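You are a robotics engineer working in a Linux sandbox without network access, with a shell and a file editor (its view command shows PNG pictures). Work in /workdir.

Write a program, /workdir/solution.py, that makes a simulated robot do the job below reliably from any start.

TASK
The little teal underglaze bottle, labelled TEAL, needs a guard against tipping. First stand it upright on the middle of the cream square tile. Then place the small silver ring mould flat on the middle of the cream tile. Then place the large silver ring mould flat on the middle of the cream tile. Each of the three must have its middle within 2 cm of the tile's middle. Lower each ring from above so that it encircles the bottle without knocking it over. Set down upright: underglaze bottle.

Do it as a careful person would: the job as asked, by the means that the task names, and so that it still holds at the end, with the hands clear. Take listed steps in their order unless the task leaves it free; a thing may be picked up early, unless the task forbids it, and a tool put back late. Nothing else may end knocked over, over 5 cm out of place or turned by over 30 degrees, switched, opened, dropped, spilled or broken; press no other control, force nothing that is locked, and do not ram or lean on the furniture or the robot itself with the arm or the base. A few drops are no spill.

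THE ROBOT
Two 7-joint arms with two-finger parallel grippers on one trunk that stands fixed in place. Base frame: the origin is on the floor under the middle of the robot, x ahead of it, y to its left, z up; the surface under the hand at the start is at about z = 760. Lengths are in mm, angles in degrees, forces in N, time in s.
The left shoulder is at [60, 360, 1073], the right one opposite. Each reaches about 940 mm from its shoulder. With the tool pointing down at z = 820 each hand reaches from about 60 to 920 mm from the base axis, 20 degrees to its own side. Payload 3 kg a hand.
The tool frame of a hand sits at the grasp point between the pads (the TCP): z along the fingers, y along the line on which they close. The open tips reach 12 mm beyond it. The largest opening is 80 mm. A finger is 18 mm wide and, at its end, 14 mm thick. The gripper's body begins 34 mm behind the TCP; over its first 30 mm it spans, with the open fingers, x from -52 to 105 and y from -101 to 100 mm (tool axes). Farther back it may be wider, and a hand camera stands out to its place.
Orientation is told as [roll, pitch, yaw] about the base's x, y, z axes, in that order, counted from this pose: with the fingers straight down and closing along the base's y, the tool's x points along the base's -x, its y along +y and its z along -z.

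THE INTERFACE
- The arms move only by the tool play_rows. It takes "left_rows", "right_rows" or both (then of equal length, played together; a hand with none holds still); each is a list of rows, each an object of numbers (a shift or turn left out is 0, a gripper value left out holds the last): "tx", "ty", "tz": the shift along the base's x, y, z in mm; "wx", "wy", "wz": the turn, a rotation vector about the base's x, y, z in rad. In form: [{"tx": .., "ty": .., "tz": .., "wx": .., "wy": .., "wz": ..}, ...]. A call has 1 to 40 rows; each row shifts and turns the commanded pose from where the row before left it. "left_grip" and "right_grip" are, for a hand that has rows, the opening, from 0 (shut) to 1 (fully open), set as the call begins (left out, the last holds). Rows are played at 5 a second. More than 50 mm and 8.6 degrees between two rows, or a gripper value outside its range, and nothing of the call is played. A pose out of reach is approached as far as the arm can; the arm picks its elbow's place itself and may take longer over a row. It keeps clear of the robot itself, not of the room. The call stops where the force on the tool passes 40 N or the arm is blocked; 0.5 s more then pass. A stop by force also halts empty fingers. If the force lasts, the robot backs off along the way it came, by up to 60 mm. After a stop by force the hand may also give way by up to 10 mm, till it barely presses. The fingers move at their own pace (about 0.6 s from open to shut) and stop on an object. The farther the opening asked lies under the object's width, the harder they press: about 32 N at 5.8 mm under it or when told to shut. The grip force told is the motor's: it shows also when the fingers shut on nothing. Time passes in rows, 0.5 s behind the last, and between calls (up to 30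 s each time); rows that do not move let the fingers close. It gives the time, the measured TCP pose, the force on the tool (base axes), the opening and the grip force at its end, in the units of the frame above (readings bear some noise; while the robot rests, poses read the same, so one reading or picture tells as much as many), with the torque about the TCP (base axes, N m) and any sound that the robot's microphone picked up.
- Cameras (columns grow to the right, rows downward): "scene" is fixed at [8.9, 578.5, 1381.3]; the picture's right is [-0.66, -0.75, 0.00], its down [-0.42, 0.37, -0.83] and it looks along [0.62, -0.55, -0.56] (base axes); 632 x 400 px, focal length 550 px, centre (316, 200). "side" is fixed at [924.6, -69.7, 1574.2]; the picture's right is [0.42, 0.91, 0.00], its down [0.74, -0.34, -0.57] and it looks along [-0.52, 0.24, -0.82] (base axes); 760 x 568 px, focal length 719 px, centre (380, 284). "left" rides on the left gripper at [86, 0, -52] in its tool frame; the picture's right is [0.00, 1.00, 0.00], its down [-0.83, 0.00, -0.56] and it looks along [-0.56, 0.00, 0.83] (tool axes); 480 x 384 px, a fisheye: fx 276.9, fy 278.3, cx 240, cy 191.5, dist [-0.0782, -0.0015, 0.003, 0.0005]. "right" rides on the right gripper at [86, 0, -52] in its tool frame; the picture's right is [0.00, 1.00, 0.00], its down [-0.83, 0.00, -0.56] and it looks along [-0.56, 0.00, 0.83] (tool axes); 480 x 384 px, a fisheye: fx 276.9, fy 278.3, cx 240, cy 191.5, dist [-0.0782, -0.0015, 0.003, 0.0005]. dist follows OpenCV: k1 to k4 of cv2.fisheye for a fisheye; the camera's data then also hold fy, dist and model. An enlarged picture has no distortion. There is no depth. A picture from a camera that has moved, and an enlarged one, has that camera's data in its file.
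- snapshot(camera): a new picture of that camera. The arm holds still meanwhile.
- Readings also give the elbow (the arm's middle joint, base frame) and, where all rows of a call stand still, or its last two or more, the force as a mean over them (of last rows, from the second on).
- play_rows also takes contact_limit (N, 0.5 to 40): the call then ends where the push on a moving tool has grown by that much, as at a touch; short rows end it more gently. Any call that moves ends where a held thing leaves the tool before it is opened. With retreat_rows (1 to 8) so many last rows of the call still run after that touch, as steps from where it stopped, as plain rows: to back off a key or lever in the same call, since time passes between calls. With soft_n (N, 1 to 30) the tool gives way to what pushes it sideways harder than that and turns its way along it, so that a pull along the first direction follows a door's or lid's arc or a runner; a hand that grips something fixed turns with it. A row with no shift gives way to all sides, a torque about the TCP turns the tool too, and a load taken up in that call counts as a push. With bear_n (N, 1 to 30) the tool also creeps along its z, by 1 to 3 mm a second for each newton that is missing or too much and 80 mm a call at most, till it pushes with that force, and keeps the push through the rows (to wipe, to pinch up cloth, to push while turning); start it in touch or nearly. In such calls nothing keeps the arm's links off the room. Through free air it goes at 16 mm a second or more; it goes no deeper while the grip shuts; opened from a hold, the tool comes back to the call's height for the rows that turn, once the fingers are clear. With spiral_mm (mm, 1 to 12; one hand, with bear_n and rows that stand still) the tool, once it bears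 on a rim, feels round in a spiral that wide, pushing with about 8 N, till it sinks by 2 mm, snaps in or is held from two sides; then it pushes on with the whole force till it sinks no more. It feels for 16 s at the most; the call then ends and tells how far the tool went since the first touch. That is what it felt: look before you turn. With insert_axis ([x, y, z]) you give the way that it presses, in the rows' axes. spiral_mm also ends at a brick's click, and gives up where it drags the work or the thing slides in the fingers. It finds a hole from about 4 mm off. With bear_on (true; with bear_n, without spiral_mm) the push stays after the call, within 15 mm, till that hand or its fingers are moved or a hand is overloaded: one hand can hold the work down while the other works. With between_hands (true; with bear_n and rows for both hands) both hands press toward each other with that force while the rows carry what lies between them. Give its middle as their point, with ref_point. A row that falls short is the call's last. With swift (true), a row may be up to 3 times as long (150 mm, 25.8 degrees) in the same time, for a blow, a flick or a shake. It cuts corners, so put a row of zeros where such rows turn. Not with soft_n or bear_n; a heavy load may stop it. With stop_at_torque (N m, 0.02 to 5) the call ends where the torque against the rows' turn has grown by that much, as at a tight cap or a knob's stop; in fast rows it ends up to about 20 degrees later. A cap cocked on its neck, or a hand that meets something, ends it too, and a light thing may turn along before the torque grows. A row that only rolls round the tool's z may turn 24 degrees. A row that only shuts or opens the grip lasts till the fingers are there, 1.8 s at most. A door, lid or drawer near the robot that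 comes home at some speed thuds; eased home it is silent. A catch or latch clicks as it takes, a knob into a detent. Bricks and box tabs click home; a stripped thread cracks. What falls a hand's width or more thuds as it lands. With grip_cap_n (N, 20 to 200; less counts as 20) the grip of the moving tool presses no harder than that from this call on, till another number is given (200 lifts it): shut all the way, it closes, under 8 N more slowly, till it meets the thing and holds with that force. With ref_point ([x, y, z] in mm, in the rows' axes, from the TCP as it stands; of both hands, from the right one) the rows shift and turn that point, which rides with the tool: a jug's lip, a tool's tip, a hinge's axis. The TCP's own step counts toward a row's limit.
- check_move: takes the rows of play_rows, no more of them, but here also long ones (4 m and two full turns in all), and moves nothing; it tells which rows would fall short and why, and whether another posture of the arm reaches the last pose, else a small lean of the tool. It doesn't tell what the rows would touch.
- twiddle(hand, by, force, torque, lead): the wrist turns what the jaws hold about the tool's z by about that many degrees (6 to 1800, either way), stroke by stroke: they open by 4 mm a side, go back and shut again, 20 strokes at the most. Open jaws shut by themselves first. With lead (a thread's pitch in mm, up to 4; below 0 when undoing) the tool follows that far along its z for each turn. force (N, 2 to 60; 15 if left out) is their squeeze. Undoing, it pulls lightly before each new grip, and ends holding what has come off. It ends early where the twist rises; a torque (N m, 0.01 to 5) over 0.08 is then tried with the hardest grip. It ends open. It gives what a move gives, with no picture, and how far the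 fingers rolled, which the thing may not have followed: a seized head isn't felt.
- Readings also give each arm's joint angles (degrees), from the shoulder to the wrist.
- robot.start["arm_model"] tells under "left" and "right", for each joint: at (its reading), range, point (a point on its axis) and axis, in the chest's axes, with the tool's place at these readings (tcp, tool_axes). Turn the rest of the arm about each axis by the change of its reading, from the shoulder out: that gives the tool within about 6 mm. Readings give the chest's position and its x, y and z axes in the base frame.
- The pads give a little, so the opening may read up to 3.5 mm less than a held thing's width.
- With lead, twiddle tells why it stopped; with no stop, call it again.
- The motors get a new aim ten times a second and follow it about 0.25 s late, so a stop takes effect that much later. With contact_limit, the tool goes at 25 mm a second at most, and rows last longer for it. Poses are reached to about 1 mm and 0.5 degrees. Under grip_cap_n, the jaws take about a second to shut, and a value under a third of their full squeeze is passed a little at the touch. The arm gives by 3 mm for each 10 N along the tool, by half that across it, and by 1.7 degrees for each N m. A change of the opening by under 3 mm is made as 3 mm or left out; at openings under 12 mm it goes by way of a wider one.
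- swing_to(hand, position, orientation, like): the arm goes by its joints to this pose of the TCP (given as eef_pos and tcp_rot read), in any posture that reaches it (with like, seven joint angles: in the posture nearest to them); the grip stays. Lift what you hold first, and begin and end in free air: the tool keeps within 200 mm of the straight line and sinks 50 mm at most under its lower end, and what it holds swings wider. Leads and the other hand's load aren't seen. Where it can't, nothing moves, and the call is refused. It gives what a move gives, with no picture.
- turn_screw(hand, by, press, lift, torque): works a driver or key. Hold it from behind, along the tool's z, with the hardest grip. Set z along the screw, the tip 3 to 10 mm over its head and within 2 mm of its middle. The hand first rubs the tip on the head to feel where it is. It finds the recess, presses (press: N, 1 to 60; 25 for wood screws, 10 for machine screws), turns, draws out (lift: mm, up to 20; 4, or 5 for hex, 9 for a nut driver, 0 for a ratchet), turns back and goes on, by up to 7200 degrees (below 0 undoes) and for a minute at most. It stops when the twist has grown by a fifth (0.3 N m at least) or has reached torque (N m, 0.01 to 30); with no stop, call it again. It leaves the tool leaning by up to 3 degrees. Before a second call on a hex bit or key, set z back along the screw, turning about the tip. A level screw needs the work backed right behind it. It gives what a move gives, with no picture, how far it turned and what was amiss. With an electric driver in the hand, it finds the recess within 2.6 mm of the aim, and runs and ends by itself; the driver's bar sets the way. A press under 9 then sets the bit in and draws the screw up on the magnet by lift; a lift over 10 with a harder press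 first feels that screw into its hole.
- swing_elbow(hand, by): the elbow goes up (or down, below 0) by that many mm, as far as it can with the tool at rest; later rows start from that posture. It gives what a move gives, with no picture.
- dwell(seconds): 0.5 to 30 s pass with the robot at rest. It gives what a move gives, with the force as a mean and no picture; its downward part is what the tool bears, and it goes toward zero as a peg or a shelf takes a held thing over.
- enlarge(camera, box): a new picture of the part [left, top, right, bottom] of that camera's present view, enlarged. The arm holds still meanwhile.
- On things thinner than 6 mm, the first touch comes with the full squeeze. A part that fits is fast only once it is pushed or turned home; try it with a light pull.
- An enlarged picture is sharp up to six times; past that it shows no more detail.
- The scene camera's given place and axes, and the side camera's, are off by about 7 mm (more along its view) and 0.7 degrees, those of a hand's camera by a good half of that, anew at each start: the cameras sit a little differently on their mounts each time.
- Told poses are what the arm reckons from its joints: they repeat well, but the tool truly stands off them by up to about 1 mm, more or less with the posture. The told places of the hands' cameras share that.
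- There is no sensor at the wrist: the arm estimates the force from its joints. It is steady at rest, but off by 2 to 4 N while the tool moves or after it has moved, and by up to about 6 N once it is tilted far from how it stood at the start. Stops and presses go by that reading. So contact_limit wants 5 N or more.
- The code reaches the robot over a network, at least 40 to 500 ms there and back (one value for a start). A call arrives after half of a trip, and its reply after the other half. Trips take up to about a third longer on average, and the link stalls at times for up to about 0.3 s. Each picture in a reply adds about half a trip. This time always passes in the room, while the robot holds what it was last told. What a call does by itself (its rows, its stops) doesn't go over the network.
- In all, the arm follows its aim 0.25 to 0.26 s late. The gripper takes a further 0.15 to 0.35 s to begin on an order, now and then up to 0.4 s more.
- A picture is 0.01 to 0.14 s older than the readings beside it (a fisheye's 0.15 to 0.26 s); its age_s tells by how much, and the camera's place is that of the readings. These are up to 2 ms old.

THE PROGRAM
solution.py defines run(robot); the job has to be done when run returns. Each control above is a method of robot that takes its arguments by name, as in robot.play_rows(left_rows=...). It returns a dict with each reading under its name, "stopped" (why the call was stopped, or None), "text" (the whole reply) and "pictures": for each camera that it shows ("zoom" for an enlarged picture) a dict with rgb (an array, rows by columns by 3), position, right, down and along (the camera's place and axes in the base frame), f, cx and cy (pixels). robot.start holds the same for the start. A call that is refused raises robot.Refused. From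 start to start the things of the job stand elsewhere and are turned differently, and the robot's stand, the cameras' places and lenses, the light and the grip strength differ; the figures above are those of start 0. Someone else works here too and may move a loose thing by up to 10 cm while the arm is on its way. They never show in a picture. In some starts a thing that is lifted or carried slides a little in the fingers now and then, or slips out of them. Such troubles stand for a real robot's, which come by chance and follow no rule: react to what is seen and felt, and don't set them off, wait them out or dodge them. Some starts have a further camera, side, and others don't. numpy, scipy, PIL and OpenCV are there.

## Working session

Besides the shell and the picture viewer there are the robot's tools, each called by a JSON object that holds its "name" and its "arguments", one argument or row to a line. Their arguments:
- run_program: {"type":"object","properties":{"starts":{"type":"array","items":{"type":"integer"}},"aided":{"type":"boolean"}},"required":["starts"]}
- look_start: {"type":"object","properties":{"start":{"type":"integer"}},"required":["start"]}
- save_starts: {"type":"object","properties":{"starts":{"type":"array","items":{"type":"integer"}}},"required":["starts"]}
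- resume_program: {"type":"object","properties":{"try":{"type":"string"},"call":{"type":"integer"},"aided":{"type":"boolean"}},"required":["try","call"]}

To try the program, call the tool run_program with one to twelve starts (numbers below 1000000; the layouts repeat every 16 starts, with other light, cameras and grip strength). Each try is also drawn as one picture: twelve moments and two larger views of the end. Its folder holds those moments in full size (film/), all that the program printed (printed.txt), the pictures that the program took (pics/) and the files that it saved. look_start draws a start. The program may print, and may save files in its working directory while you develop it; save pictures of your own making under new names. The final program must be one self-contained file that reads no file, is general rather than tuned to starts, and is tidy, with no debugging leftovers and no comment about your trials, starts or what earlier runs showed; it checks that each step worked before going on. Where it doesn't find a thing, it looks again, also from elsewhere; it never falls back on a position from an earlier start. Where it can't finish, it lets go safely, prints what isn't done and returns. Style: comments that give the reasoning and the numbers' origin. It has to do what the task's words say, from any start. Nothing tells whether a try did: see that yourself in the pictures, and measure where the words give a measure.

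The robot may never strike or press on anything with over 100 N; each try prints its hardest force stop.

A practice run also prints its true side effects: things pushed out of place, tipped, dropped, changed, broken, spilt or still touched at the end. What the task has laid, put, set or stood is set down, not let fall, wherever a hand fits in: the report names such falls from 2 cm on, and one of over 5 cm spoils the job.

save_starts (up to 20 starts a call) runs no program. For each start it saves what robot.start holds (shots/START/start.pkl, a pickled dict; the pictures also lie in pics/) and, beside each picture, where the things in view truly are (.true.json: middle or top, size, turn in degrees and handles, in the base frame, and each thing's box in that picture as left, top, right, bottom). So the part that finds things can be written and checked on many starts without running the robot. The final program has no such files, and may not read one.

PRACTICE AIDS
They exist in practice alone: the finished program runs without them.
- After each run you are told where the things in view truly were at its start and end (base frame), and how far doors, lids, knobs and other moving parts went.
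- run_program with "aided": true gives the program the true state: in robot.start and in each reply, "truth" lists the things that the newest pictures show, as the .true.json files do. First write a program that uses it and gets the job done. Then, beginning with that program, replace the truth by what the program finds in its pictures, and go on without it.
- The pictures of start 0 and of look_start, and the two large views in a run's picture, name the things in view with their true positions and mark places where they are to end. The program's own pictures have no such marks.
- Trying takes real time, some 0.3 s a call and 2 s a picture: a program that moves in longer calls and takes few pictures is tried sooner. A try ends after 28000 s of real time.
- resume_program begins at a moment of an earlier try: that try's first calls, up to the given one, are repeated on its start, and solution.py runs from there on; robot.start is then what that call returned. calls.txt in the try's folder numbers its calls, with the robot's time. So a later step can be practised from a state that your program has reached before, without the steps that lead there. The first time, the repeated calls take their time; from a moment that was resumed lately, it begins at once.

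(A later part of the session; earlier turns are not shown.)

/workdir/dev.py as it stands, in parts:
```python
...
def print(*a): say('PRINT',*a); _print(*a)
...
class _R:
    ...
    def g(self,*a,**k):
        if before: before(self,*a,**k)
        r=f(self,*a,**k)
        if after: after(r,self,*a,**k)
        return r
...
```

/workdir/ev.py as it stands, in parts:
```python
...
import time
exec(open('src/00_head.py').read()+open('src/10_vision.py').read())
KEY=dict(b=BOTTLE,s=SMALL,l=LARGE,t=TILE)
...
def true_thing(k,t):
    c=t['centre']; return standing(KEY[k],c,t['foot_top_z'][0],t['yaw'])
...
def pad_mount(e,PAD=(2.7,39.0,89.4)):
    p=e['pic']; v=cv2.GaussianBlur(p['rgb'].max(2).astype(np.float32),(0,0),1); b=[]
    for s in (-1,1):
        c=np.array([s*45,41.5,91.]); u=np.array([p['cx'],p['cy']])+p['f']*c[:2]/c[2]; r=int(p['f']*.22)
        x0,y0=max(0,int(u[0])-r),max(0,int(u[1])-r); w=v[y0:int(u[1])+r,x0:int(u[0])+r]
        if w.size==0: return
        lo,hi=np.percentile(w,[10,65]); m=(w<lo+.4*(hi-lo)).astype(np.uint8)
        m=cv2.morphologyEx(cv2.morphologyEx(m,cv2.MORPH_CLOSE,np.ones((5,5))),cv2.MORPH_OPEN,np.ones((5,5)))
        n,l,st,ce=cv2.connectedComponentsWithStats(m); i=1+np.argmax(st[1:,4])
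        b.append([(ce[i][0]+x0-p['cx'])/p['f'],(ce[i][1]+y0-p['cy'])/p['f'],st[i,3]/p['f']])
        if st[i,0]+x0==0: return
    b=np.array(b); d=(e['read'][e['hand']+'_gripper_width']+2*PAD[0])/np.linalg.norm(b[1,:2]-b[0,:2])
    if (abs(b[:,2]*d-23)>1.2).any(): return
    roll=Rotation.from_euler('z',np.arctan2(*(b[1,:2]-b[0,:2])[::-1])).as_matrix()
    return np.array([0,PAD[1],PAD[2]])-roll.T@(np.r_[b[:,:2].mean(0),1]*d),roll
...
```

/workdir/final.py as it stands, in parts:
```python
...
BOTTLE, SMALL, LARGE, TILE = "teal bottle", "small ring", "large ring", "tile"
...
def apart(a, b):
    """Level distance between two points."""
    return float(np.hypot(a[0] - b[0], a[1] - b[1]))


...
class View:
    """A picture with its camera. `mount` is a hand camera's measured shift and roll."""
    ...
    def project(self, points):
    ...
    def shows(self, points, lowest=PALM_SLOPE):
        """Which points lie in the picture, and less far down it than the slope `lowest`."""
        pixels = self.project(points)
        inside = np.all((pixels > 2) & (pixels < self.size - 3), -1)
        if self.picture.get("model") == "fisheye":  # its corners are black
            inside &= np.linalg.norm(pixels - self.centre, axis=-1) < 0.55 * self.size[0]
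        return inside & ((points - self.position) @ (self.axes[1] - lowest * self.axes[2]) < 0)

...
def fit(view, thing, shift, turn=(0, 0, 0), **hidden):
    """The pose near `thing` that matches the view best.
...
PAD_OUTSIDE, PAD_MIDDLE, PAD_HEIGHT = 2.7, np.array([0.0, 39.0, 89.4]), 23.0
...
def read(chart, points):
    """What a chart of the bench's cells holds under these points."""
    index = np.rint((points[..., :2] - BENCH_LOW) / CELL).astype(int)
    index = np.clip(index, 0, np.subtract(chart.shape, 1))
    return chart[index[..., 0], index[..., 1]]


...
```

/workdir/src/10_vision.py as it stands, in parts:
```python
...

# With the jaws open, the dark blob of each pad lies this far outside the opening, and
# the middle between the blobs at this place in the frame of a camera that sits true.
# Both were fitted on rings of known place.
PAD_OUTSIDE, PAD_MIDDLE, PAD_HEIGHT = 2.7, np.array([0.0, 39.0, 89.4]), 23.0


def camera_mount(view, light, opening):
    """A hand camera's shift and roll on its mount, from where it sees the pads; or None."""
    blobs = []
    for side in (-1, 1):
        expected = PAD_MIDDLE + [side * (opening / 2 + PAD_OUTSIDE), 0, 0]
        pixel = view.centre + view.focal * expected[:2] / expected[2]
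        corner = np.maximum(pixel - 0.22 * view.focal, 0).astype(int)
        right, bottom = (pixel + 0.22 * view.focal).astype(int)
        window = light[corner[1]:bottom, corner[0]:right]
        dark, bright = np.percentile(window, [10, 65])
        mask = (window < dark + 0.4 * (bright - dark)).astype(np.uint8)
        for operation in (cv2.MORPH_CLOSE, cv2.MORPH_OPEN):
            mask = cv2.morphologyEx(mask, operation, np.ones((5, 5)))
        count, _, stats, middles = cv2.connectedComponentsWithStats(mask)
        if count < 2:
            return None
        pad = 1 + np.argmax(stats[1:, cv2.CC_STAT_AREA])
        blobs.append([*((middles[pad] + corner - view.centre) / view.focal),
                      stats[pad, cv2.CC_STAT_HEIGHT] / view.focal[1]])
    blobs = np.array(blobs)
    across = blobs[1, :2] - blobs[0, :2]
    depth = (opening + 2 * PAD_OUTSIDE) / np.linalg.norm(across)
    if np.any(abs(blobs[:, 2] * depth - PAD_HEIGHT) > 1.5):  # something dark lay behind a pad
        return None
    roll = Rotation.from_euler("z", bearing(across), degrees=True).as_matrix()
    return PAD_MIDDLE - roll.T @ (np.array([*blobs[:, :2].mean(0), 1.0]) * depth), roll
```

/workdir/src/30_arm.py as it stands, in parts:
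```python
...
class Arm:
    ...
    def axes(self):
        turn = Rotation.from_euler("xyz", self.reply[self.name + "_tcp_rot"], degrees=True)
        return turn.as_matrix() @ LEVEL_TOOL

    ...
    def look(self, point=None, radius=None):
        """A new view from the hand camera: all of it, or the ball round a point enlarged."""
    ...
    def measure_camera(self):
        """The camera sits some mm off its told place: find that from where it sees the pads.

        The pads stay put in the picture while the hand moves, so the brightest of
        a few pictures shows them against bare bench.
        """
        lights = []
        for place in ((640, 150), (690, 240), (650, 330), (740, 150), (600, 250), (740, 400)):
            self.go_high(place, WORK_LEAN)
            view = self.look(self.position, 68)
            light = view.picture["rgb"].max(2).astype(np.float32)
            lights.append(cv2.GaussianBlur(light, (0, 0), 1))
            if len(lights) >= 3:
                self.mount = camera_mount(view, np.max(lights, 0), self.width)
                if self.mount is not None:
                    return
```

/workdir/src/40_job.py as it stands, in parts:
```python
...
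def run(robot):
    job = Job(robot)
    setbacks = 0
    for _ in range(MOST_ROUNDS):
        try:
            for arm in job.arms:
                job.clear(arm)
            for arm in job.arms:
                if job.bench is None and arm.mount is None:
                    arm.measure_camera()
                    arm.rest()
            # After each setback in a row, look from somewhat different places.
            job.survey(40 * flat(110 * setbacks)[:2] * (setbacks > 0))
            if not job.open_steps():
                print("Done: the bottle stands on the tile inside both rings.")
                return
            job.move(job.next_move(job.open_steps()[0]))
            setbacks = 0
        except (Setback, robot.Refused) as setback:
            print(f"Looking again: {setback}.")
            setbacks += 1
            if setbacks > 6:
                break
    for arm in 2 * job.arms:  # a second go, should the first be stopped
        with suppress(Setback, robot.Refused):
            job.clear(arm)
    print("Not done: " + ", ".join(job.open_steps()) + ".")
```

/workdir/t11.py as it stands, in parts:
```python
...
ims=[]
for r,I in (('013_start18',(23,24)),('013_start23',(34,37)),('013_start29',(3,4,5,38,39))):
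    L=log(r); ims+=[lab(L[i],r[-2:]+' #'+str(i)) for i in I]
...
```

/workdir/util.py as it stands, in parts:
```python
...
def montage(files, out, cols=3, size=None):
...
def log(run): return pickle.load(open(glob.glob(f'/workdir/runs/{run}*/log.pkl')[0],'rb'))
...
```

View /workdir/viz/a.png

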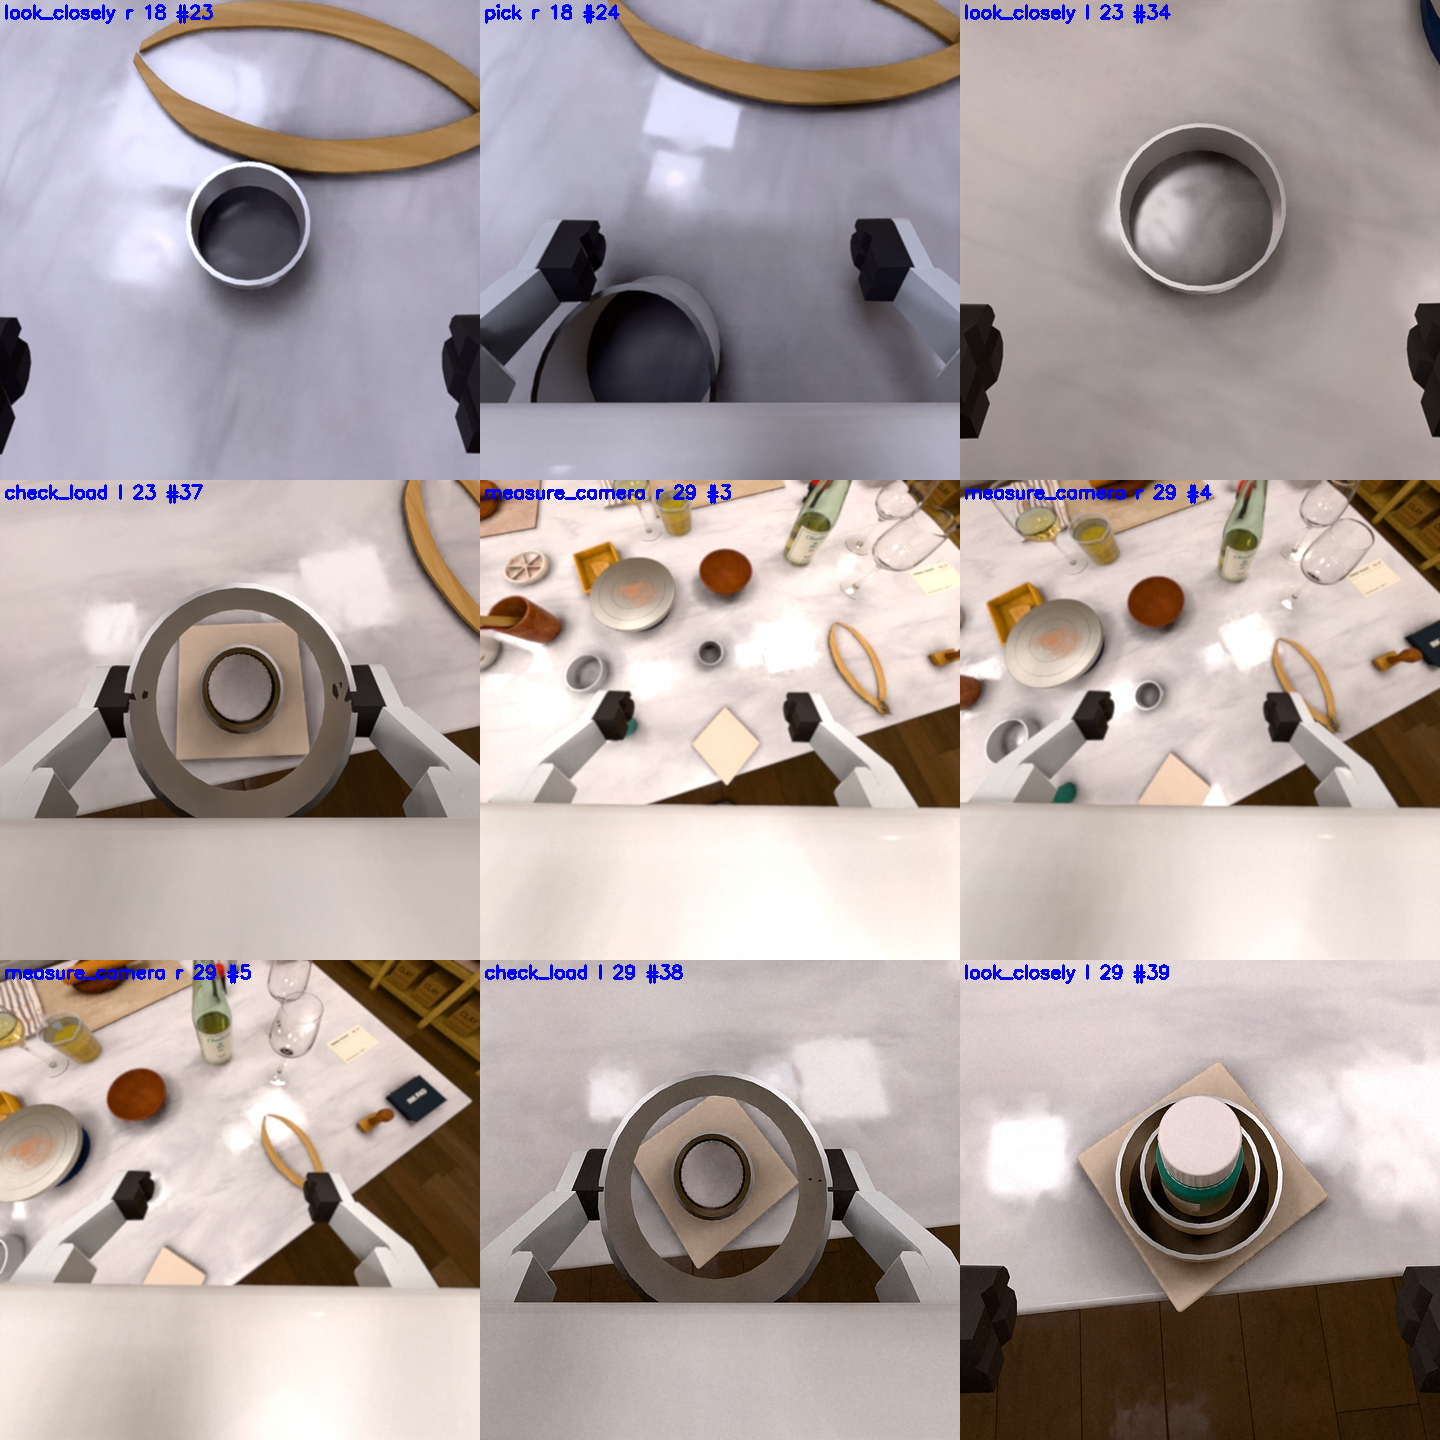

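```bash
cd /workdir; cat > t13.py <<'E'
from ev import *
import sys, collections
inv={v:k for k,v in KEY.items()}
for d in sorted(glob.glob('runs/01[23]*')):
  run=d[5:]; L=log(run); R=collections.defaultdict(list); M={}
  for i,e in enumerate(L):
    if e['tag'] not in('look_closely','pick','check_load'): continue
    v=View(e['pic'],e['mount']); T={k:true_thing(inv[k],t) for k,t in e['truth'].items()}
    M[e['hand']]=e['mount'][0]
    for k,t in T.items():
        if k not in (SMALL,LARGE) or e['truth'][k]['tilt']>1: continue
        if sum(apart(o.foot,t.foot)<20 for o in T.values())>1 and e['tag']!='check_load': continue
        if e['tag']=='check_load' and e['load'][0]!=k: continue
        u=v.project(t.middle)
        if np.linalg.norm(u-v.size/2)>0.25*v.size[0] or not v.shows(t.middle): continue
        f=fit(v,t,(2,2,5)); g=fit(v,t,(2,2,0))
        R[e['hand']].append(f"{e['tag'][0]}{inv[k]} {f.foot[2]-t.foot[2]:.1f}({g.edge:.2f})")
  for h in R: print(run[-7:],h[0],M[h].round(1),' '.join(R[h][:8]))
E
python3 t13.py
```

```text
start12 r [1.3 1.  4.8] ls -0.7(0.80) ps -0.5(0.80) cs -0.6(0.71) cs 0.1(0.69) ll -0.9(0.79) pl -0.8(0.74) cl -0.4(0.69) cl -0.1(0.71)
start12 l [-0.1  0.3 10.9] ll -0.2(0.80) pl 0.2(0.78) cl 0.4(0.70)
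start14 r [1.  2.1 4. ] ls -0.6(0.76) ps -1.0(0.74) cs -0.1(0.68) cs 0.0(0.72)
start14 l [ 1.8 -0.2  6.6] ll 0.2(0.79) pl -0.3(0.79) cl 0.1(0.71) cl -0.4(0.71)
start15 r [ 5.  -3.4 -1.9] ls -1.0(0.78) ps -0.8(0.81) cs -1.0(0.60) cs -0.5(0.68) ll -0.5(0.75) pl -0.8(0.72) cl -1.1(0.56) cl -0.2(0.71)
_start8 r [2.  0.1 1.1] ls -1.1(0.74) ps -1.0(0.77) cs -1.0(0.65) cs -1.3(0.63) ll -0.9(0.75) pl -1.1(0.71) cl -0.7(0.62) cl -0.3(0.70)
start16 l [ 0.3 -2.1  7.8] ls -0.2(0.81) ps -0.0(0.77) cs -0.5(0.73) cs -0.3(0.78) ll -0.7(0.82) pl -0.3(0.77) cl 0.1(0.70) cl 0.3(0.72)
start17 r [-1.3  1.6 -0.4] ls -0.4(0.82) ps -0.5(0.83) cs -0.0(0.75) cs -0.4(0.71)
start17 l [-3.4  0.5  1.6] ll -0.0(0.84) pl -0.4(0.80) cl -0.4(0.68) cl -0.4(0.69)
start18 r [ 4.1 -2.9 -4.1] ls -1.2(0.79) ls -0.4(0.82) ps -1.2(0.79) cs -0.8(0.67) cs 0.1(0.76) ll -0.9(0.80) pl -0.2(0.81) cl -0.5(0.72)
start18 l [ 0.7  0.7 -3.6] ll 0.6(0.82) pl 0.3(0.80) cl -0.7(0.63)
start19 r [ 1.1 -1.7  7.8] ls -0.5(0.76) ps -0.5(0.78) cs -0.1(0.68) cs 0.0(0.74)
start19 l [-0.5 -0.4 -3.9] ll -1.5(0.78) pl -1.5(0.68) cl -1.1(0.54) cl -1.2(0.53)
start20 r [1.1 2.3 7.7] ls -1.0(0.77) ps -0.4(0.79) cs 0.2(0.69) cs -0.4(0.70)
start20 l [-1.5  0.8  0.3] ll -0.7(0.79) pl -0.4(0.77) cl -0.1(0.69) cl -0.8(0.65)
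start21 r [ 3.3 -0.1  5.1] ls -1.1(0.75) ps -0.1(0.83) cs 0.2(0.72) cs 0.1(0.73)
start21 l [-1.2 -0.5  9.6] ll 0.1(0.78) pl 0.1(0.73) cl 0.2(0.72) cl 0.6(0.71)
start22 r [-0.1  0.3 -5.4] ls -2.1(0.71) ps -1.4(0.70) cs -0.2(0.66) cs -0.5(0.73) ll -2.1(0.66) pl -1.3(0.67) cl -0.7(0.62) cl -1.3(0.57)
start23 r [ 3.4 -1.2  3.7] ls -1.2(0.76) ps -1.1(0.78) cs -0.9(0.64) cs -1.3(0.59)
start23 l [-0.2 -1.5 -8.3] ll -3.2(0.64) pl -3.0(0.59) cl -3.1(0.39) cl -2.6(0.43)
start25 l [ 3.3 -0.2 -4.1] pl 0.4(0.53) ll -0.8(0.80) pl -0.1(0.78) cl 0.1(0.68) cl -0.4(0.71)
start25 r [ 0.   3.1 -1.1] ls -0.2(0.74) ps -0.7(0.75) cs -0.3(0.69) ls -0.2(0.72) ps -0.4(0.75) cs -0.4(0.67) cs -0.6(0.67)
start26 r [ 2.7 -2.7  2. ] ls 0.6(0.78) ps -0.3(0.79) cs -0.3(0.63) cs -0.1(0.71)
start26 l [ 0.1 -2.1  9.2] ll 1.4(0.73) pl 1.7(0.58) cl 1.5(0.50) cl 1.3(0.53)
start27 r [ 1.9 -2.3  6.2] ls 0.7(0.79) ps 0.2(0.80) cs 0.3(0.62) cs -0.3(0.65) ll 0.4(0.80) pl -0.1(0.77) cl -0.4(0.69) cl -0.2(0.72)
start29 r [ 3.8 -1.2  0. ] ls -2.2(0.73) ps -0.8(0.75) cs -1.1(0.62) cs -1.1(0.62) cl -0.8(0.64) ll -1.8(0.73) pl -1.0(0.74) cl -0.1(0.73)
start29 l [-1.1 -3.8 -8.6] ll -4.2(0.57) pl -4.7(0.52) cl -5.2(0.31) cl -5.0(0.31) cs -4.9(0.34) cs -4.6(0.38)
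```

```bash
cd /workdir; cat > t14.py <<'E'
from ev import *
ims=[]
for run,h in (('013_start29','left'),('013_start23','left'),('013_start26','left'),('013_start16','left'),('013_start22','right'),('012_start12','left')):
    E=[e for e in log(run) if e['tag']=='measure_camera' and e['hand']==h]
    light=np.max([cv2.GaussianBlur(e['pic']['rgb'].max(2).astype(np.float32),(0,0),1) for e in E],0)
    v=View(E[-1]['pic']); op=E[-1]['read'][h+'_gripper_width']
    im=E[-1]['pic']['rgb'][:,:,::-1].copy()
    for side in(-1,1):
        expected = PAD_MIDDLE + [side * (op / 2 + PAD_OUTSIDE), 0, 0]
        pixel = v.centre + v.focal * expected[:2] / expected[2]
        corner = np.maximum(pixel - 0.22 * v.focal, 0).astype(int); right, bottom = (pixel + 0.22 * v.focal).astype(int)
        w = light[corner[1]:bottom, corner[0]:right]; dark, bright = np.percentile(w, [10, 65])
        m=(w < dark + 0.4 * (bright - dark)).astype(np.uint8)
        for o in (cv2.MORPH_CLOSE, cv2.MORPH_OPEN): m = cv2.morphologyEx(m, o, np.ones((5, 5)))
        cs,_=cv2.findContours(m,cv2.RETR_EXTERNAL,cv2.CHAIN_APPROX_NONE)
        cv2.drawContours(im,cs,-1,(0,0,255),1,offset=tuple(int(c) for c in corner))
        print(run,h,op,v.focal,v.size,round(dark),round(bright),m.sum())
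    cv2.putText(im,run,(4,200),0,0.6,(255,0,0),2)
    ims.append(cv2.resize(im[170:350],None,fx=1.8,fy=1.8))
montage(ims,'viz/a.png',2)
E
python3 t14.py && echo ok
```

```text
013_start29 left 80.2 [180.6 180.6] [480 480] 49 202 1021
013_start29 left 80.2 [180.6 180.6] [480 480] 46 217 1064
013_start23 left 79.9 [191.9 191.9] [480 480] 51 206 1142
013_start23 left 79.9 [191.9 191.9] [480 480] 48 223 1146
013_start26 left 80.1 [196.4 196.4] [480 480] 36 204 2236
013_start26 left 80.1 [196.4 196.4] [480 480] 39 226 1981
013_start16 left 79.9 [195.1 195.1] [480 480] 41 219 1860
013_start16 left 79.9 [195.1 195.1] [480 480] 43 227 1833
013_start22 right 80.0 [198.3 198.3] [480 480] 62 255 1278
013_start22 right 80.0 [198.3 198.3] [480 480] 59 241 1458
012_start12 left 80.1 [195.8 195.8] [480 480] 40 220 2001
012_start12 left 80.1 [195.8 195.8] [480 480] 43 230 1958
ok
```

View /workdir/viz/a.png

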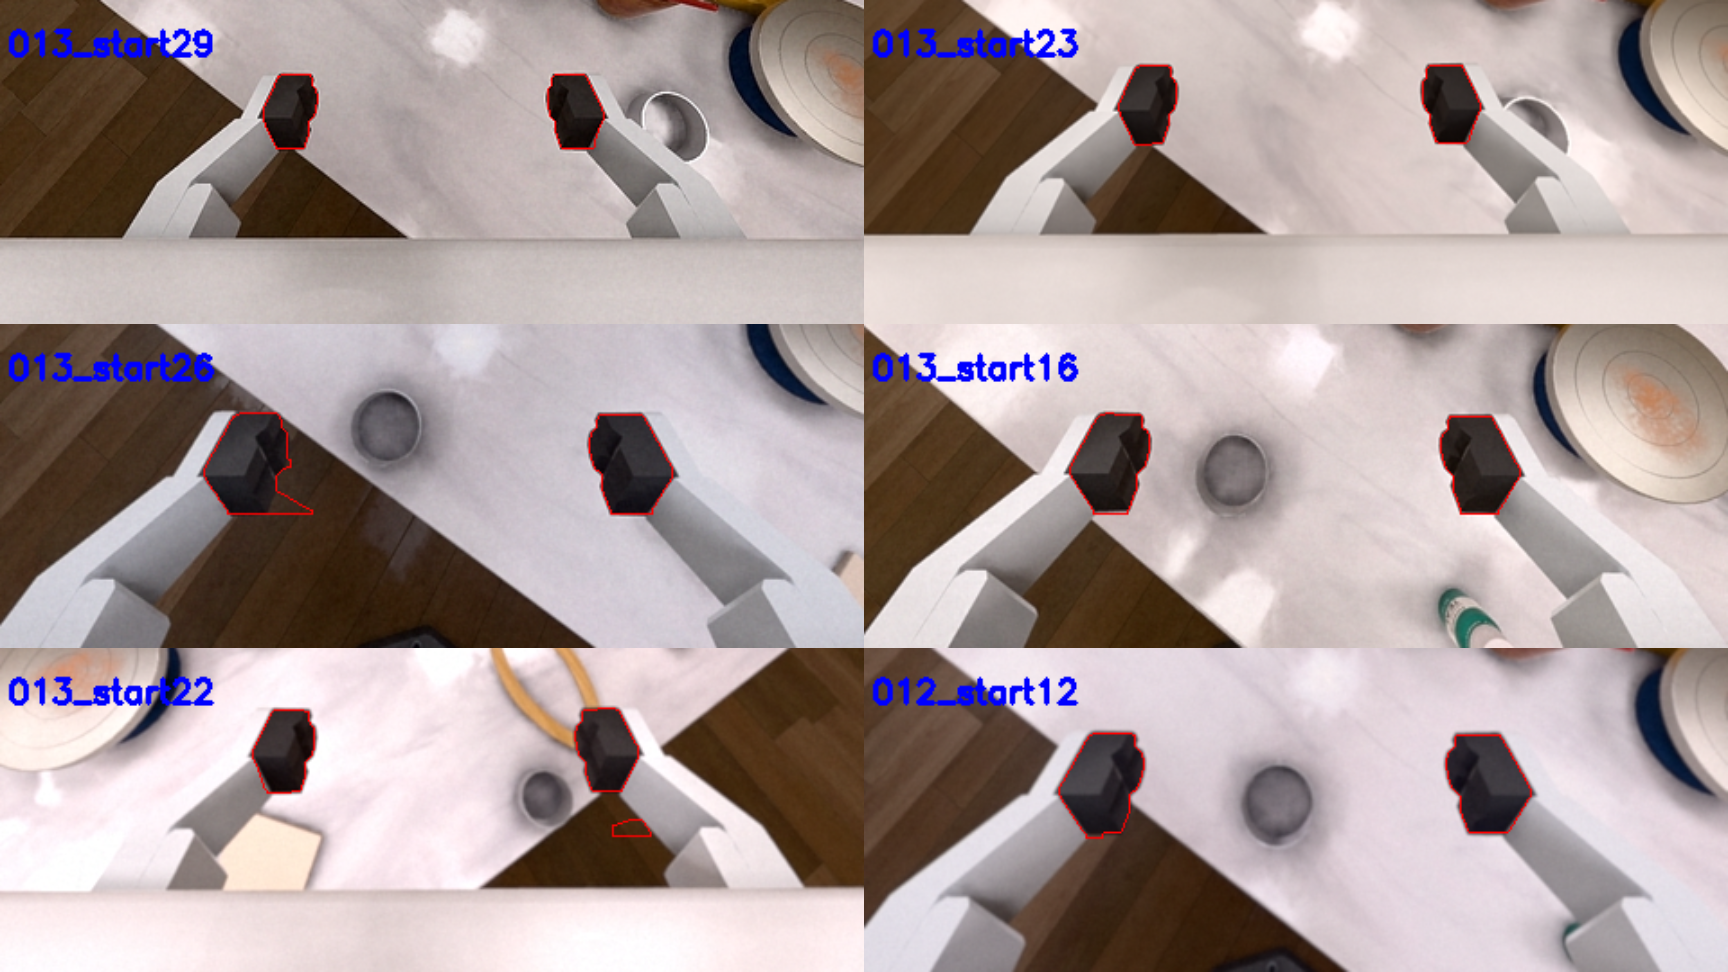

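```bash
cd /workdir; cat > t15.py <<'E'
from ev import *
for run,h in (('013_start29','left'),('013_start23','left'),('013_start16','left'),('013_start22','right'),('012_start12','left')):
    L=[e for e in log(run) if e['hand']==h]
    w=[e for e in L if e['pic'].get('model')=='fisheye'][0]['pic']
    print(run,h,{k:np.round(w[k],4) for k in('f','fy','cx','cy','dist')})
    for e in [e for e in L if e['pic'].get('model')!='fisheye'][2:8]:
        p=e['pic']; r=e['read']
        A=Rotation.from_euler('xyz',r[h+'_tcp_rot'],degrees=True).as_matrix()@np.diag([-1.,1,-1])
        print('   ',e['tag'],p['rgb'].shape,round(p['f'],1),round(p['cx'],1),round(p['cy'],1),((np.array(p['position'])-r[h+'_eef_pos'])@A).round(1),(np.array(p['along'])@A).round(3),r[h+'_gripper_width'])
E
python3 t15.py | head -30
```

```text
013_start29 left {'f': np.float64(276.9), 'fy': np.float64(278.3), 'cx': np.float64(240.0), 'cy': np.float64(191.5), 'dist': array([-0.08, -0.  ,  0.  ,  0.  ])}
    measure_camera (480, 480, 3) 180.6 238.0 152.4 [ 84.2   0.6 -48.8] [-0.56  0.    0.83] 80.2
    look_closely (480, 480, 3) 502.1 233.5 147.6 [ 84.3   0.6 -48.9] [-0.56  0.    0.83] 80.2
    pick (480, 480, 3) 242.2 231.9 157.7 [ 84.3   0.1 -48.6] [-0.56  0.    0.83] 80.2
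    check_load (480, 480, 3) 302.4 231.4 91.3 [ 84.4   0.6 -48.7] [-0.56 -0.    0.83] 33.8
    check_load (480, 480, 3) 302.4 231.4 91.3 [ 84.5   0.5 -48.7] [-0.56  0.    0.83] 33.8
    check_load (480, 480, 3) 302.4 231.4 91.3 [ 84.4   0.1 -48.8] [-0.56 -0.    0.83] 33.8
013_start23 left {'f': np.float64(276.9), 'fy': np.float64(278.3), 'cx': np.float64(240.0), 'cy': np.float64(191.5), 'dist': array([-0.08, -0.  ,  0.  ,  0.  ])}
    measure_camera (480, 480, 3) 191.9 240.9 147.7 [ 85.2  -0.2 -50.9] [-0.56 -0.    0.83] 79.9
    look_closely (480, 480, 3) 576.7 242.5 130.1 [ 85.1  -0.6 -50.7] [-0.56  0.    0.83] 79.9
    pick (480, 480, 3) 346.7 239.5 107.7 [ 85.2  -0.2 -50.6] [-0.56  0.    0.83] 79.9
    check_load (480, 480, 3) 309.4 238.8 92.2 [ 85.2  -0.3 -50.9] [-0.56  0.    0.83] 68.0
    check_load (480, 480, 3) 309.4 238.8 92.2 [ 85.   -0.1 -50.7] [-0.56  0.    0.83] 68.0
    look_closely (480, 480, 3) 550.9 243.0 139.3 [ 85.6  -0.2 -50.9] [-0.56  0.    0.83] 79.9
013_start16 left {'f': np.float64(276.9), 'fy': np.float64(278.3), 'cx': np.float64(240.0), 'cy': np.float64(191.5), 'dist': array([-0.08, -0.  ,  0.  ,  0.  ])}
    measure_camera (480, 480, 3) 195.1 240.2 148.7 [ 87.    0.1 -52.1] [-0.56 -0.    0.83] 79.9
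    look_closely (480, 480, 3) 529.9 242.2 130.9 [ 87.    0.  -52.4] [-0.56 -0.    0.83] 79.9
    pick (480, 480, 3) 299.7 241.1 126.4 [ 86.7   0.  -52.2] [-0.56 -0.    0.83] 79.9
    check_load (480, 480, 3) 253.9 243.7 112.1 [ 86.6   0.3 -52.1] [-0.56 -0.    0.83] 48.8
    check_load (480, 480, 3) 253.9 243.7 112.1 [ 87.1   0.1 -52. ] [-0.56 -0.    0.83] 48.8
    look_closely (480, 480, 3) 505.8 241.3 139.6 [ 87.1   0.1 -51.8] [-0.56 -0.    0.83] 79.7
013_start22 right {'f': np.float64(276.9), 'fy': np.float64(278.3), 'cx': np.float64(240.0), 'cy': np.float64(191.5), 'dist': array([-0.08, -0.  ,  0.  ,  0.  ])}
    measure_camera (480, 480, 3) 198.3 246.2 145.2 [ 86.3  -0.4 -53. ] [-0.56  0.    0.83] 80.0
    look_closely (480, 480, 3) 575.0 243.5 131.7 [ 86.   -0.3 -52.6] [-0.56  0.    0.83] 80.0
    pick (480, 480, 3) 342.0 246.7 110.6 [ 86.3   0.1 -53.4] [-0.56  0.    0.83] 80.0
    check_load (480, 480, 3) 303.3 243.4 97.6 [ 86.2   0.1 -53.1] [-0.56  0.    0.83] 47.8
    check_load (480, 480, 3) 303.3 243.4 97.6 [ 86.8  -0.6 -53.1] [-0.56  0.    0.83] 47.8
    look_closely (480, 480, 3) 549.6 239.1 142.4 [ 86.4  -0.5 -52.8] [-0.56  0.    0.83] 79.8
012_start12 left {'f': np.float64(276.9), 'fy': np.float64(278.3), 'cx': np.float64(240.0), 'cy': np.float64(191.5), 'dist': array([-0.08, -0.  ,  0.  ,  0.  ])}
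    measure_camera (480, 480, 3) 195.8 238.8 148.0 [ 86.4   0.5 -52.7] [-0.56  0.    0.83] 80.1
```

```bash
cd /workdir; python3 - <<'E'
def sub(f,a,b):
    s=open(f).read(); assert s.count(a)==1,(f,a,s.count(a)); open(f,'w').write(s.replace(a,b))
V='src/10_vision.py'; A='src/30_arm.py'
sub(V,'''# With the jaws open, the dark blob of each pad lies this far outside the opening, and
# the middle between the blobs at this place in the frame of a camera that sits true.
# Both were fitted on rings of known place.
PAD_OUTSIDE, PAD_MIDDLE, PAD_HEIGHT = 2.7, np.array([0.0, 39.0, 89.4]), 23.0


def camera_mount(view, light, opening):
    """A hand camera's shift and roll on its mount, from where it sees the pads; or None."""
    blobs = []
    for side in (-1, 1):
        expected = PAD_MIDDLE + [side * (opening / 2 + PAD_OUTSIDE), 0, 0]
        pixel = view.centre + view.focal * expected[:2] / expected[2]
        corner = np.maximum(pixel - 0.22 * view.focal, 0).astype(int)
        right, bottom = (pixel + 0.22 * view.focal).astype(int)
''','''# The open pads show as dark blobs: how far apart their middles lie, the place between
# them in the tool's frame, and how tall they look. Fitted on rings of known place.
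PAD_SPACING, PAD_MIDDLE, PAD_HEIGHT = 85.4, np.array([3.7, 0.0, 0.3]), 23.0


def camera_mount(view, light, between_pads):
    """A hand camera's shift and roll on its mount, from where it sees the pads; or None."""
    middle = view.axes @ (between_pads - view.position)
    blobs = []
    for side in (-1, 1):
        pixel = view.project(between_pads + side * PAD_SPACING / 2 * view.axes[0])
        corner = np.maximum(pixel - 0.28 * view.focal, 0).astype(int)
        right, bottom = (pixel + 0.28 * view.focal).astype(int)
''')
sub(V,"dark, bright = np.percentile(window, [10, 65])","dark, bright = np.percentile(window, [5, 65])")
sub(V,'''                      stats[pad, cv2.CC_STAT_HEIGHT] / view.focal[1]])
''','''                      stats[pad, cv2.CC_STAT_HEIGHT] / view.focal[1], stats[pad, cv2.CC_STAT_AREA]])
''')
sub(V,'''    depth = (opening + 2 * PAD_OUTSIDE) / np.linalg.norm(across)
    if np.any(abs(blobs[:, 2] * depth - PAD_HEIGHT) > 1.5):  # something dark lay behind a pad
        return None
''','''    depth = PAD_SPACING / np.linalg.norm(across)
    DBG.append((blobs[:, 2] * depth, blobs[0, 3] / blobs[1, 3], blobs[:,3]/view.focal[0]**2*depth**2))
    if np.any(abs(blobs[:, 2] * depth - PAD_HEIGHT) > 2) or abs(blobs[0, 3] / blobs[1, 3] - 1) > 0.12:
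        return None  # something dark lay behind a pad
''')
sub(V,"return PAD_MIDDLE - roll.T @","return middle - roll.T @")
sub(A,"camera_mount(view, np.max(lights, 0), self.width)","camera_mount(view, np.max(lights, 0),\n                                          self.position + self.axes @ PAD_MIDDLE)")
sub(A,"((640, 150), (690, 240), (650, 330), (740, 150), (600, 250), (740, 400))","((700, 120), (730, 230), (690, 320), (750, 380), (760, 150), (600, 250))")
E
cat >> ev.py <<'E'
DBG=[]
def tool_of(e):
    h=e['hand']; r=e['read']
    return np.array(r[h+'_eef_pos']),Rotation.from_euler('xyz',r[h+'_tcp_rot'],degrees=True).as_matrix()@np.diag([-1.,1,-1])
def remount(L):
    M={}
    for h in('left','right'):
        E=[e for e in L if e['tag']=='measure_camera' and e['hand']==h]
        light=np.max([cv2.GaussianBlur(e['pic']['rgb'].max(2).astype(np.float32),(0,0),1) for e in E],0)
        p,A=tool_of(E[-1]); M[h]=camera_mount(View(E[-1]['pic']),light,p+A@PAD_MIDDLE)
    for e in L:
        if M[e['hand']] is not None and e['tag']!='measure_camera': e['mount']=M[e['hand']]
    return M
E
cat > t13.py <<'E'
from ev import *
import sys, collections
inv={v:k for k,v in KEY.items()}; ALL=[]
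for d in sorted(glob.glob('runs/01[23]*')):
  run=d[5:]; L=log(run); R=collections.defaultdict(list); M=remount(L); D=dict(zip(('left','right'),DBG[-2:]))
  for i,e in enumerate(L):
    if e['tag'] not in('pick','check_load') or M[e['hand']] is None: continue
    v=View(e['pic'],e['mount']); T={k:true_thing(inv[k],t) for k,t in e['truth'].items()}
    for k,t in T.items():
        if k not in (SMALL,LARGE) or e['truth'][k]['tilt']>1: continue
        if e['tag']=='check_load' and e['load'][0]!=k: continue
        if e['tag']=='pick' and apart(t.foot,tool_of(e)[0])>35: continue
        f=fit(v,t,(2,2,3))
        if f.edge>.6: R[e['hand']].append((f.foot-t.foot)@tool_of(e)[1])
  for h in M:
      r=np.mean(R[h],0) if R[h] else None
      if r is not None: ALL.append(r)
      print(run[-7:],h[0],M[h] and M[h][0].round(1),r,D[h][0].round(1),round(D[h][1],2),D[h][2].round())
print(np.mean(ALL,0),np.std(ALL,0))
E
python3 t13.py
```

```text
start12 l [-0.7 -0.  11.9] [0.14 0.24 1.07] [22.8 22. ] 1.01 [318. 314.]
start12 r [0.2 1.7 5.3] [-0.57  0.59  1.2 ] [22.4 22.4] 1.02 [312. 305.]
start14 l [2.1 0.7 7.1] [-1.03  0.2   0.33] [22.9 22.5] 1.05 [323. 307.]
start14 r [1.6 3.  4.8] [-0.91 -0.24  1.1 ] [22.2 22.2] 1.02 [300. 294.]
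start15 l [-0.6 -0.8 -3.3] None [22.6 22.6] 0.99 [304. 307.]
start15 r [ 4.2 -3.5 -1.3] [-0.8   0.06  1.04] [23.1 22.6] 1.09 [316. 288.]
_start8 l [0.9 1.3 0.9] None [22.5 22.5] 1.03 [305. 296.]
_start8 r [2.7 1.1 1.9] [-1.27  1.87  1.66] [22.3 22.7] 1.04 [309. 298.]
start16 l [ 0.1 -1.4  8.3] [-0.79  0.13  0.42] [22.6 22.6] 1.0 [318. 317.]
start16 r [-1.2  7.5 -0.9] None [22.1 22.6] 0.98 [297. 302.]
start17 l [-3.4  1.4  2. ] [-0.99  0.56  0.39] [23.  22.5] 0.93 [295. 317.]
start17 r [-0.5  2.4  0.2] [-0.64  0.59  1.3 ] [22.4 22.4] 0.98 [300. 308.]
start18 l [ 0.8  1.5 -3.3] [-0.7   0.92  0.39] [22.9 22.9] 1.01 [299. 295.]
start18 r [ 5.  -2.5 -3.6] [-0.85 -0.2   0.47] [21.8 22.7] 1.06 [301. 285.]
start19 l [-0.3 -0.7 -3. ] [-1.72 -0.37  1.02] [22.7 22.7] 0.99 [300. 303.]
start19 r [ 1.6 -2.1  9. ] [-0.87 -0.46  0.83] [22.9 22.5] 1.01 [313. 310.]
start20 l [-1.6  1.1  0.5] [-0.68  0.16  0.44] [22.5 22.5] 0.98 [298. 305.]
start20 r [1.5 3.1 8.3] [-0.57  0.38  0.96] [22.4 22.8] 1.02 [317. 311.]
start21 l [-1.  -0.8 10.8] [-0.06  0.11  1.16] [23.  22.2] 0.98 [313. 317.]
start21 r [ 2.8 -0.8  6.7] [-0.93 -0.57  0.67] [22.7 22.3] 1.06 [317. 298.]
start22 l [2.2 1.5 9.8] None [22.8 22.8] 1.03 [320. 309.]
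start22 r [ 0.1 -0.4 -4.3] [-1.11  0.2   1.36] [22.5 22.5] 1.0 [291. 292.]
start23 l [-0.  -1.9 -9.6] [-1.19  0.25  0.95] [22.9 22.4] 1.0 [295. 296.]
start23 r [ 3.4 -2.1  4.7] [-1.34  0.51  1.04] [22.7 22.7] 1.07 [322. 301.]
start25 l [ 3.6  0.1 -3.5] [-0.83 -0.45  0.29] [22.8 22.8] 1.06 [311. 294.]
start25 r [0.4 2.7 0.2] [-0.18 -0.23  2.38] [22.  22.4] 0.98 [296. 301.]
start26 l None None [28.2 23.3] 1.48 [506. 341.]
start26 r [ 3.5 -2.9  2.9] [-0.77  0.64  0.73] [22.7 23.2] 1.04 [318. 306.]
start27 l [-0.7  0.3  5.7] None [22.6 22.6] 0.99 [309. 312.]
start27 r [ 2.6 -1.7  7. ] [-1.45 -0.39 -0.22] [22.7 23.2] 1.03 [322. 312.]
start29 l [ -1.7  -3.5 -12. ] [-1.24 -0.3   1.41] [22.7 22.7] 0.97 [298. 308.]
start29 r [ 3.1 -0.3  1.2] [-1.95 -0.02  1.01] [22.4 22.4] 1.07 [307. 287.]
[-0.9   0.16  0.9 ] [0.46 0.52 0.52]
```

```bash
cd /workdir; sed -n '/^move large/,$p' runs/013_start18/full.txt | cut -c1-200 | head -14; echo; head -16 runs/013_start25/full.txt | cut -c1-200;  grep -n -B8 -A6 'left the tool' runs/013_start25/full.txt | cut -c1-200 | tail -16; grep -n -i -B2 -A3 'left the' runs/013_start25/calls.txt | cut -c1-200 | head
```

```text
move large ring left 1 33 9 cost 0.0 None
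   #42 move l[678,280,760]d[2,-1,0] 0.82/1.0
   #43 pick l[677,281,760]d[1,0,0] 0.79/1.0
   #43 hold l[677,281,760]d[1,-1,0] 0.79/1.0 in [6,-1,-27] w 67.5 F [1,0,2]
   #44 hold l[676,282,777]d[1,0,-1] 0.69/1.0 in [6,0,-27] w 67.5 F [0,0,0]
   stop: row 14 (left hand): the held thing left the tool; the commanded pose i
PRINT Looking again: the left arm stopped: stopped in row 14 (left hand): the held thing left the tool; the commanded pose is now the measured one.
256s c149 #50 survey t[601,35,760]d[-1,1,0] 0.68/1.0 | b[606,31,769]d[1,1,0] 0.65/0.9 | l[637,190,760]d[1,-1,0] 0.53/1.0 | s[605,30,769]d[0,0,0] 0.75/0.6 open ['l']
move large ring right 1 -6 -4 cost 1.3 None
   #51 move l[636,191,760]d[0,0,0] 0.80/1.0
   #52 pick l[636,192,760]d[0,1,0] 0.81/1.0
   #52 hold l[636,192,760]d[0,1,0] 0.81/1.0 in [5,0,-27] w 67.2 F [2,-1,0]
   #53 hold l[636,192,777]d[0,1,-1] 0.75/1.0 in [5,1,-27] w 67.2 F [2,-2,-1]
   #54 hold l[605,30,866]d[1,1,0] 0.73/1.0 in [5,1,-28] w 67.2 F [1,-2,0]

mount left [ 3.3 -0.2 -4.1]
mount right [ 0.   3.1 -1.1]
57s c38 #14 survey t[687,-70,760]d[0,2,0] 0.62/1.0 | b[701,121,760]d[1,1,0] 0.45/0.6 | l[668,201,760]d[2,-1,0] 0.51/1.0 | s[810,-172,760]d[1,-1,0] 0.68/1.0 open ['b', 's', 'l']
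move teal bottle left 1 65 6 cost 3.6 None
   #15 move b[700,120,760]d[0,0,0] 0.59/0.8
   #16 pick b[700,121,760]d[0,1,0] 0.70/1.0
   #16 hold b[700,121,760]d[1,1,0] 0.70/1.0 in [5,0,-45] w 34.6 F [-1,0,-2]
   #17 hold b[699,121,777]d[-1,1,-1] 0.85/0.0 in [4,1,-46] w 34.6 F [0,-1,-5]
   #18 hold b[686,-69,787]d[0,1,-1] 0.79/0.0 in [4,1,-46] w 34.6 F [-2,2,0]
   #18 aim_at_goal t[685,-71,760]d[-2,1,0] 0.67/1.0
   lowered gap -1.0 b[685,-72,768]d[-1,1,-1] 0.00/0.0
   #19 put t[684,-71,760]d[-3,1,0] 0.74/1.0
   #19 put b[686,-72,769]d[0,1,0] 0.59/0.8
119s c72 #25 survey t[684,-71,760]d[-3,1,0] 0.74/1.0 | b[686,-72,769]d[0,1,0] 0.59/0.8 | l[665,201,760]d[-1,-1,0] 0.56/1.0 | s[810,-171,760]d[1,0,0] 0.69/1.0 open ['s', 'l']
move small ring right -1 44 50 cost 2.5 None
   #26 move s[810,-170,760]d[1,1,0] 0.74/1.0
12-   #19 put t[684,-71,760]d[-3,1,0] 0.74/1.0
13-   #19 put b[686,-72,769]d[0,1,0] 0.59/0.8
14-119s c72 #25 survey t[684,-71,760]d[-3,1,0] 0.74/1.0 | b[686,-72,769]d[0,1,0] 0.59/0.8 | l[665,201,760]d[-1,-1,0] 0.56/1.0 | s[810,-171,760]d[1,0,0] 0.69/1.0 open ['s', 'l']
15-move small ring right -1 44 50 cost 2.5 None
16-   #26 move s[810,-170,760]d[1,1,0] 0.74/1.0
17-   #27 pick s[809,-170,760]d[0,1,0] 0.74/1.0
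18-   #27 hold s[809,-170,760]d[1,1,0] 0.74/1.0 in [5,0,-27] w 48.3 F [0,0,2]
19-   #28 hold s[809,-170,778]d[1,1,0] 0.70/1.0 in [5,1,-28] w 48.3 F [0,-1,0]
20:   stop: row 6 (right hand): the held thing left the tool; the commanded pose i
21:PRINT Looking again: the right arm stopped: stopped in row 6 (right hand): the held thing left the tool; the commanded pose is now the measured one.
22-186s c106 #34 survey t[684,-71,760]d[-3,1,0] 0.74/1.0 | b[686,-72,769]d[0,1,0] 0.59/0.8 | l[665,200,760]d[-1,-2,0] 0.56/1.0 | s[807,-172,760]d[1,-1,0] 0.71/1.0 open ['s', 'l']
23-move small ring right -1 44 50 cost 2.5 None
24-   #35 move s[807,-170,760]d[1,1,0] 0.72/1.0
25-   #36 pick s[806,-170,760]d[0,1,0] 0.75/1.0
26-   #36 hold s[806,-170,760]d[1,1,0] 0.75/1.0 in [5,0,-27] w 48.3 F [0,0,3]
27-   #37 hold s[806,-169,778]d[0,2,0] 0.69/1.0 in [5,0,-27] w 48.3 F [0,-1,2]
```

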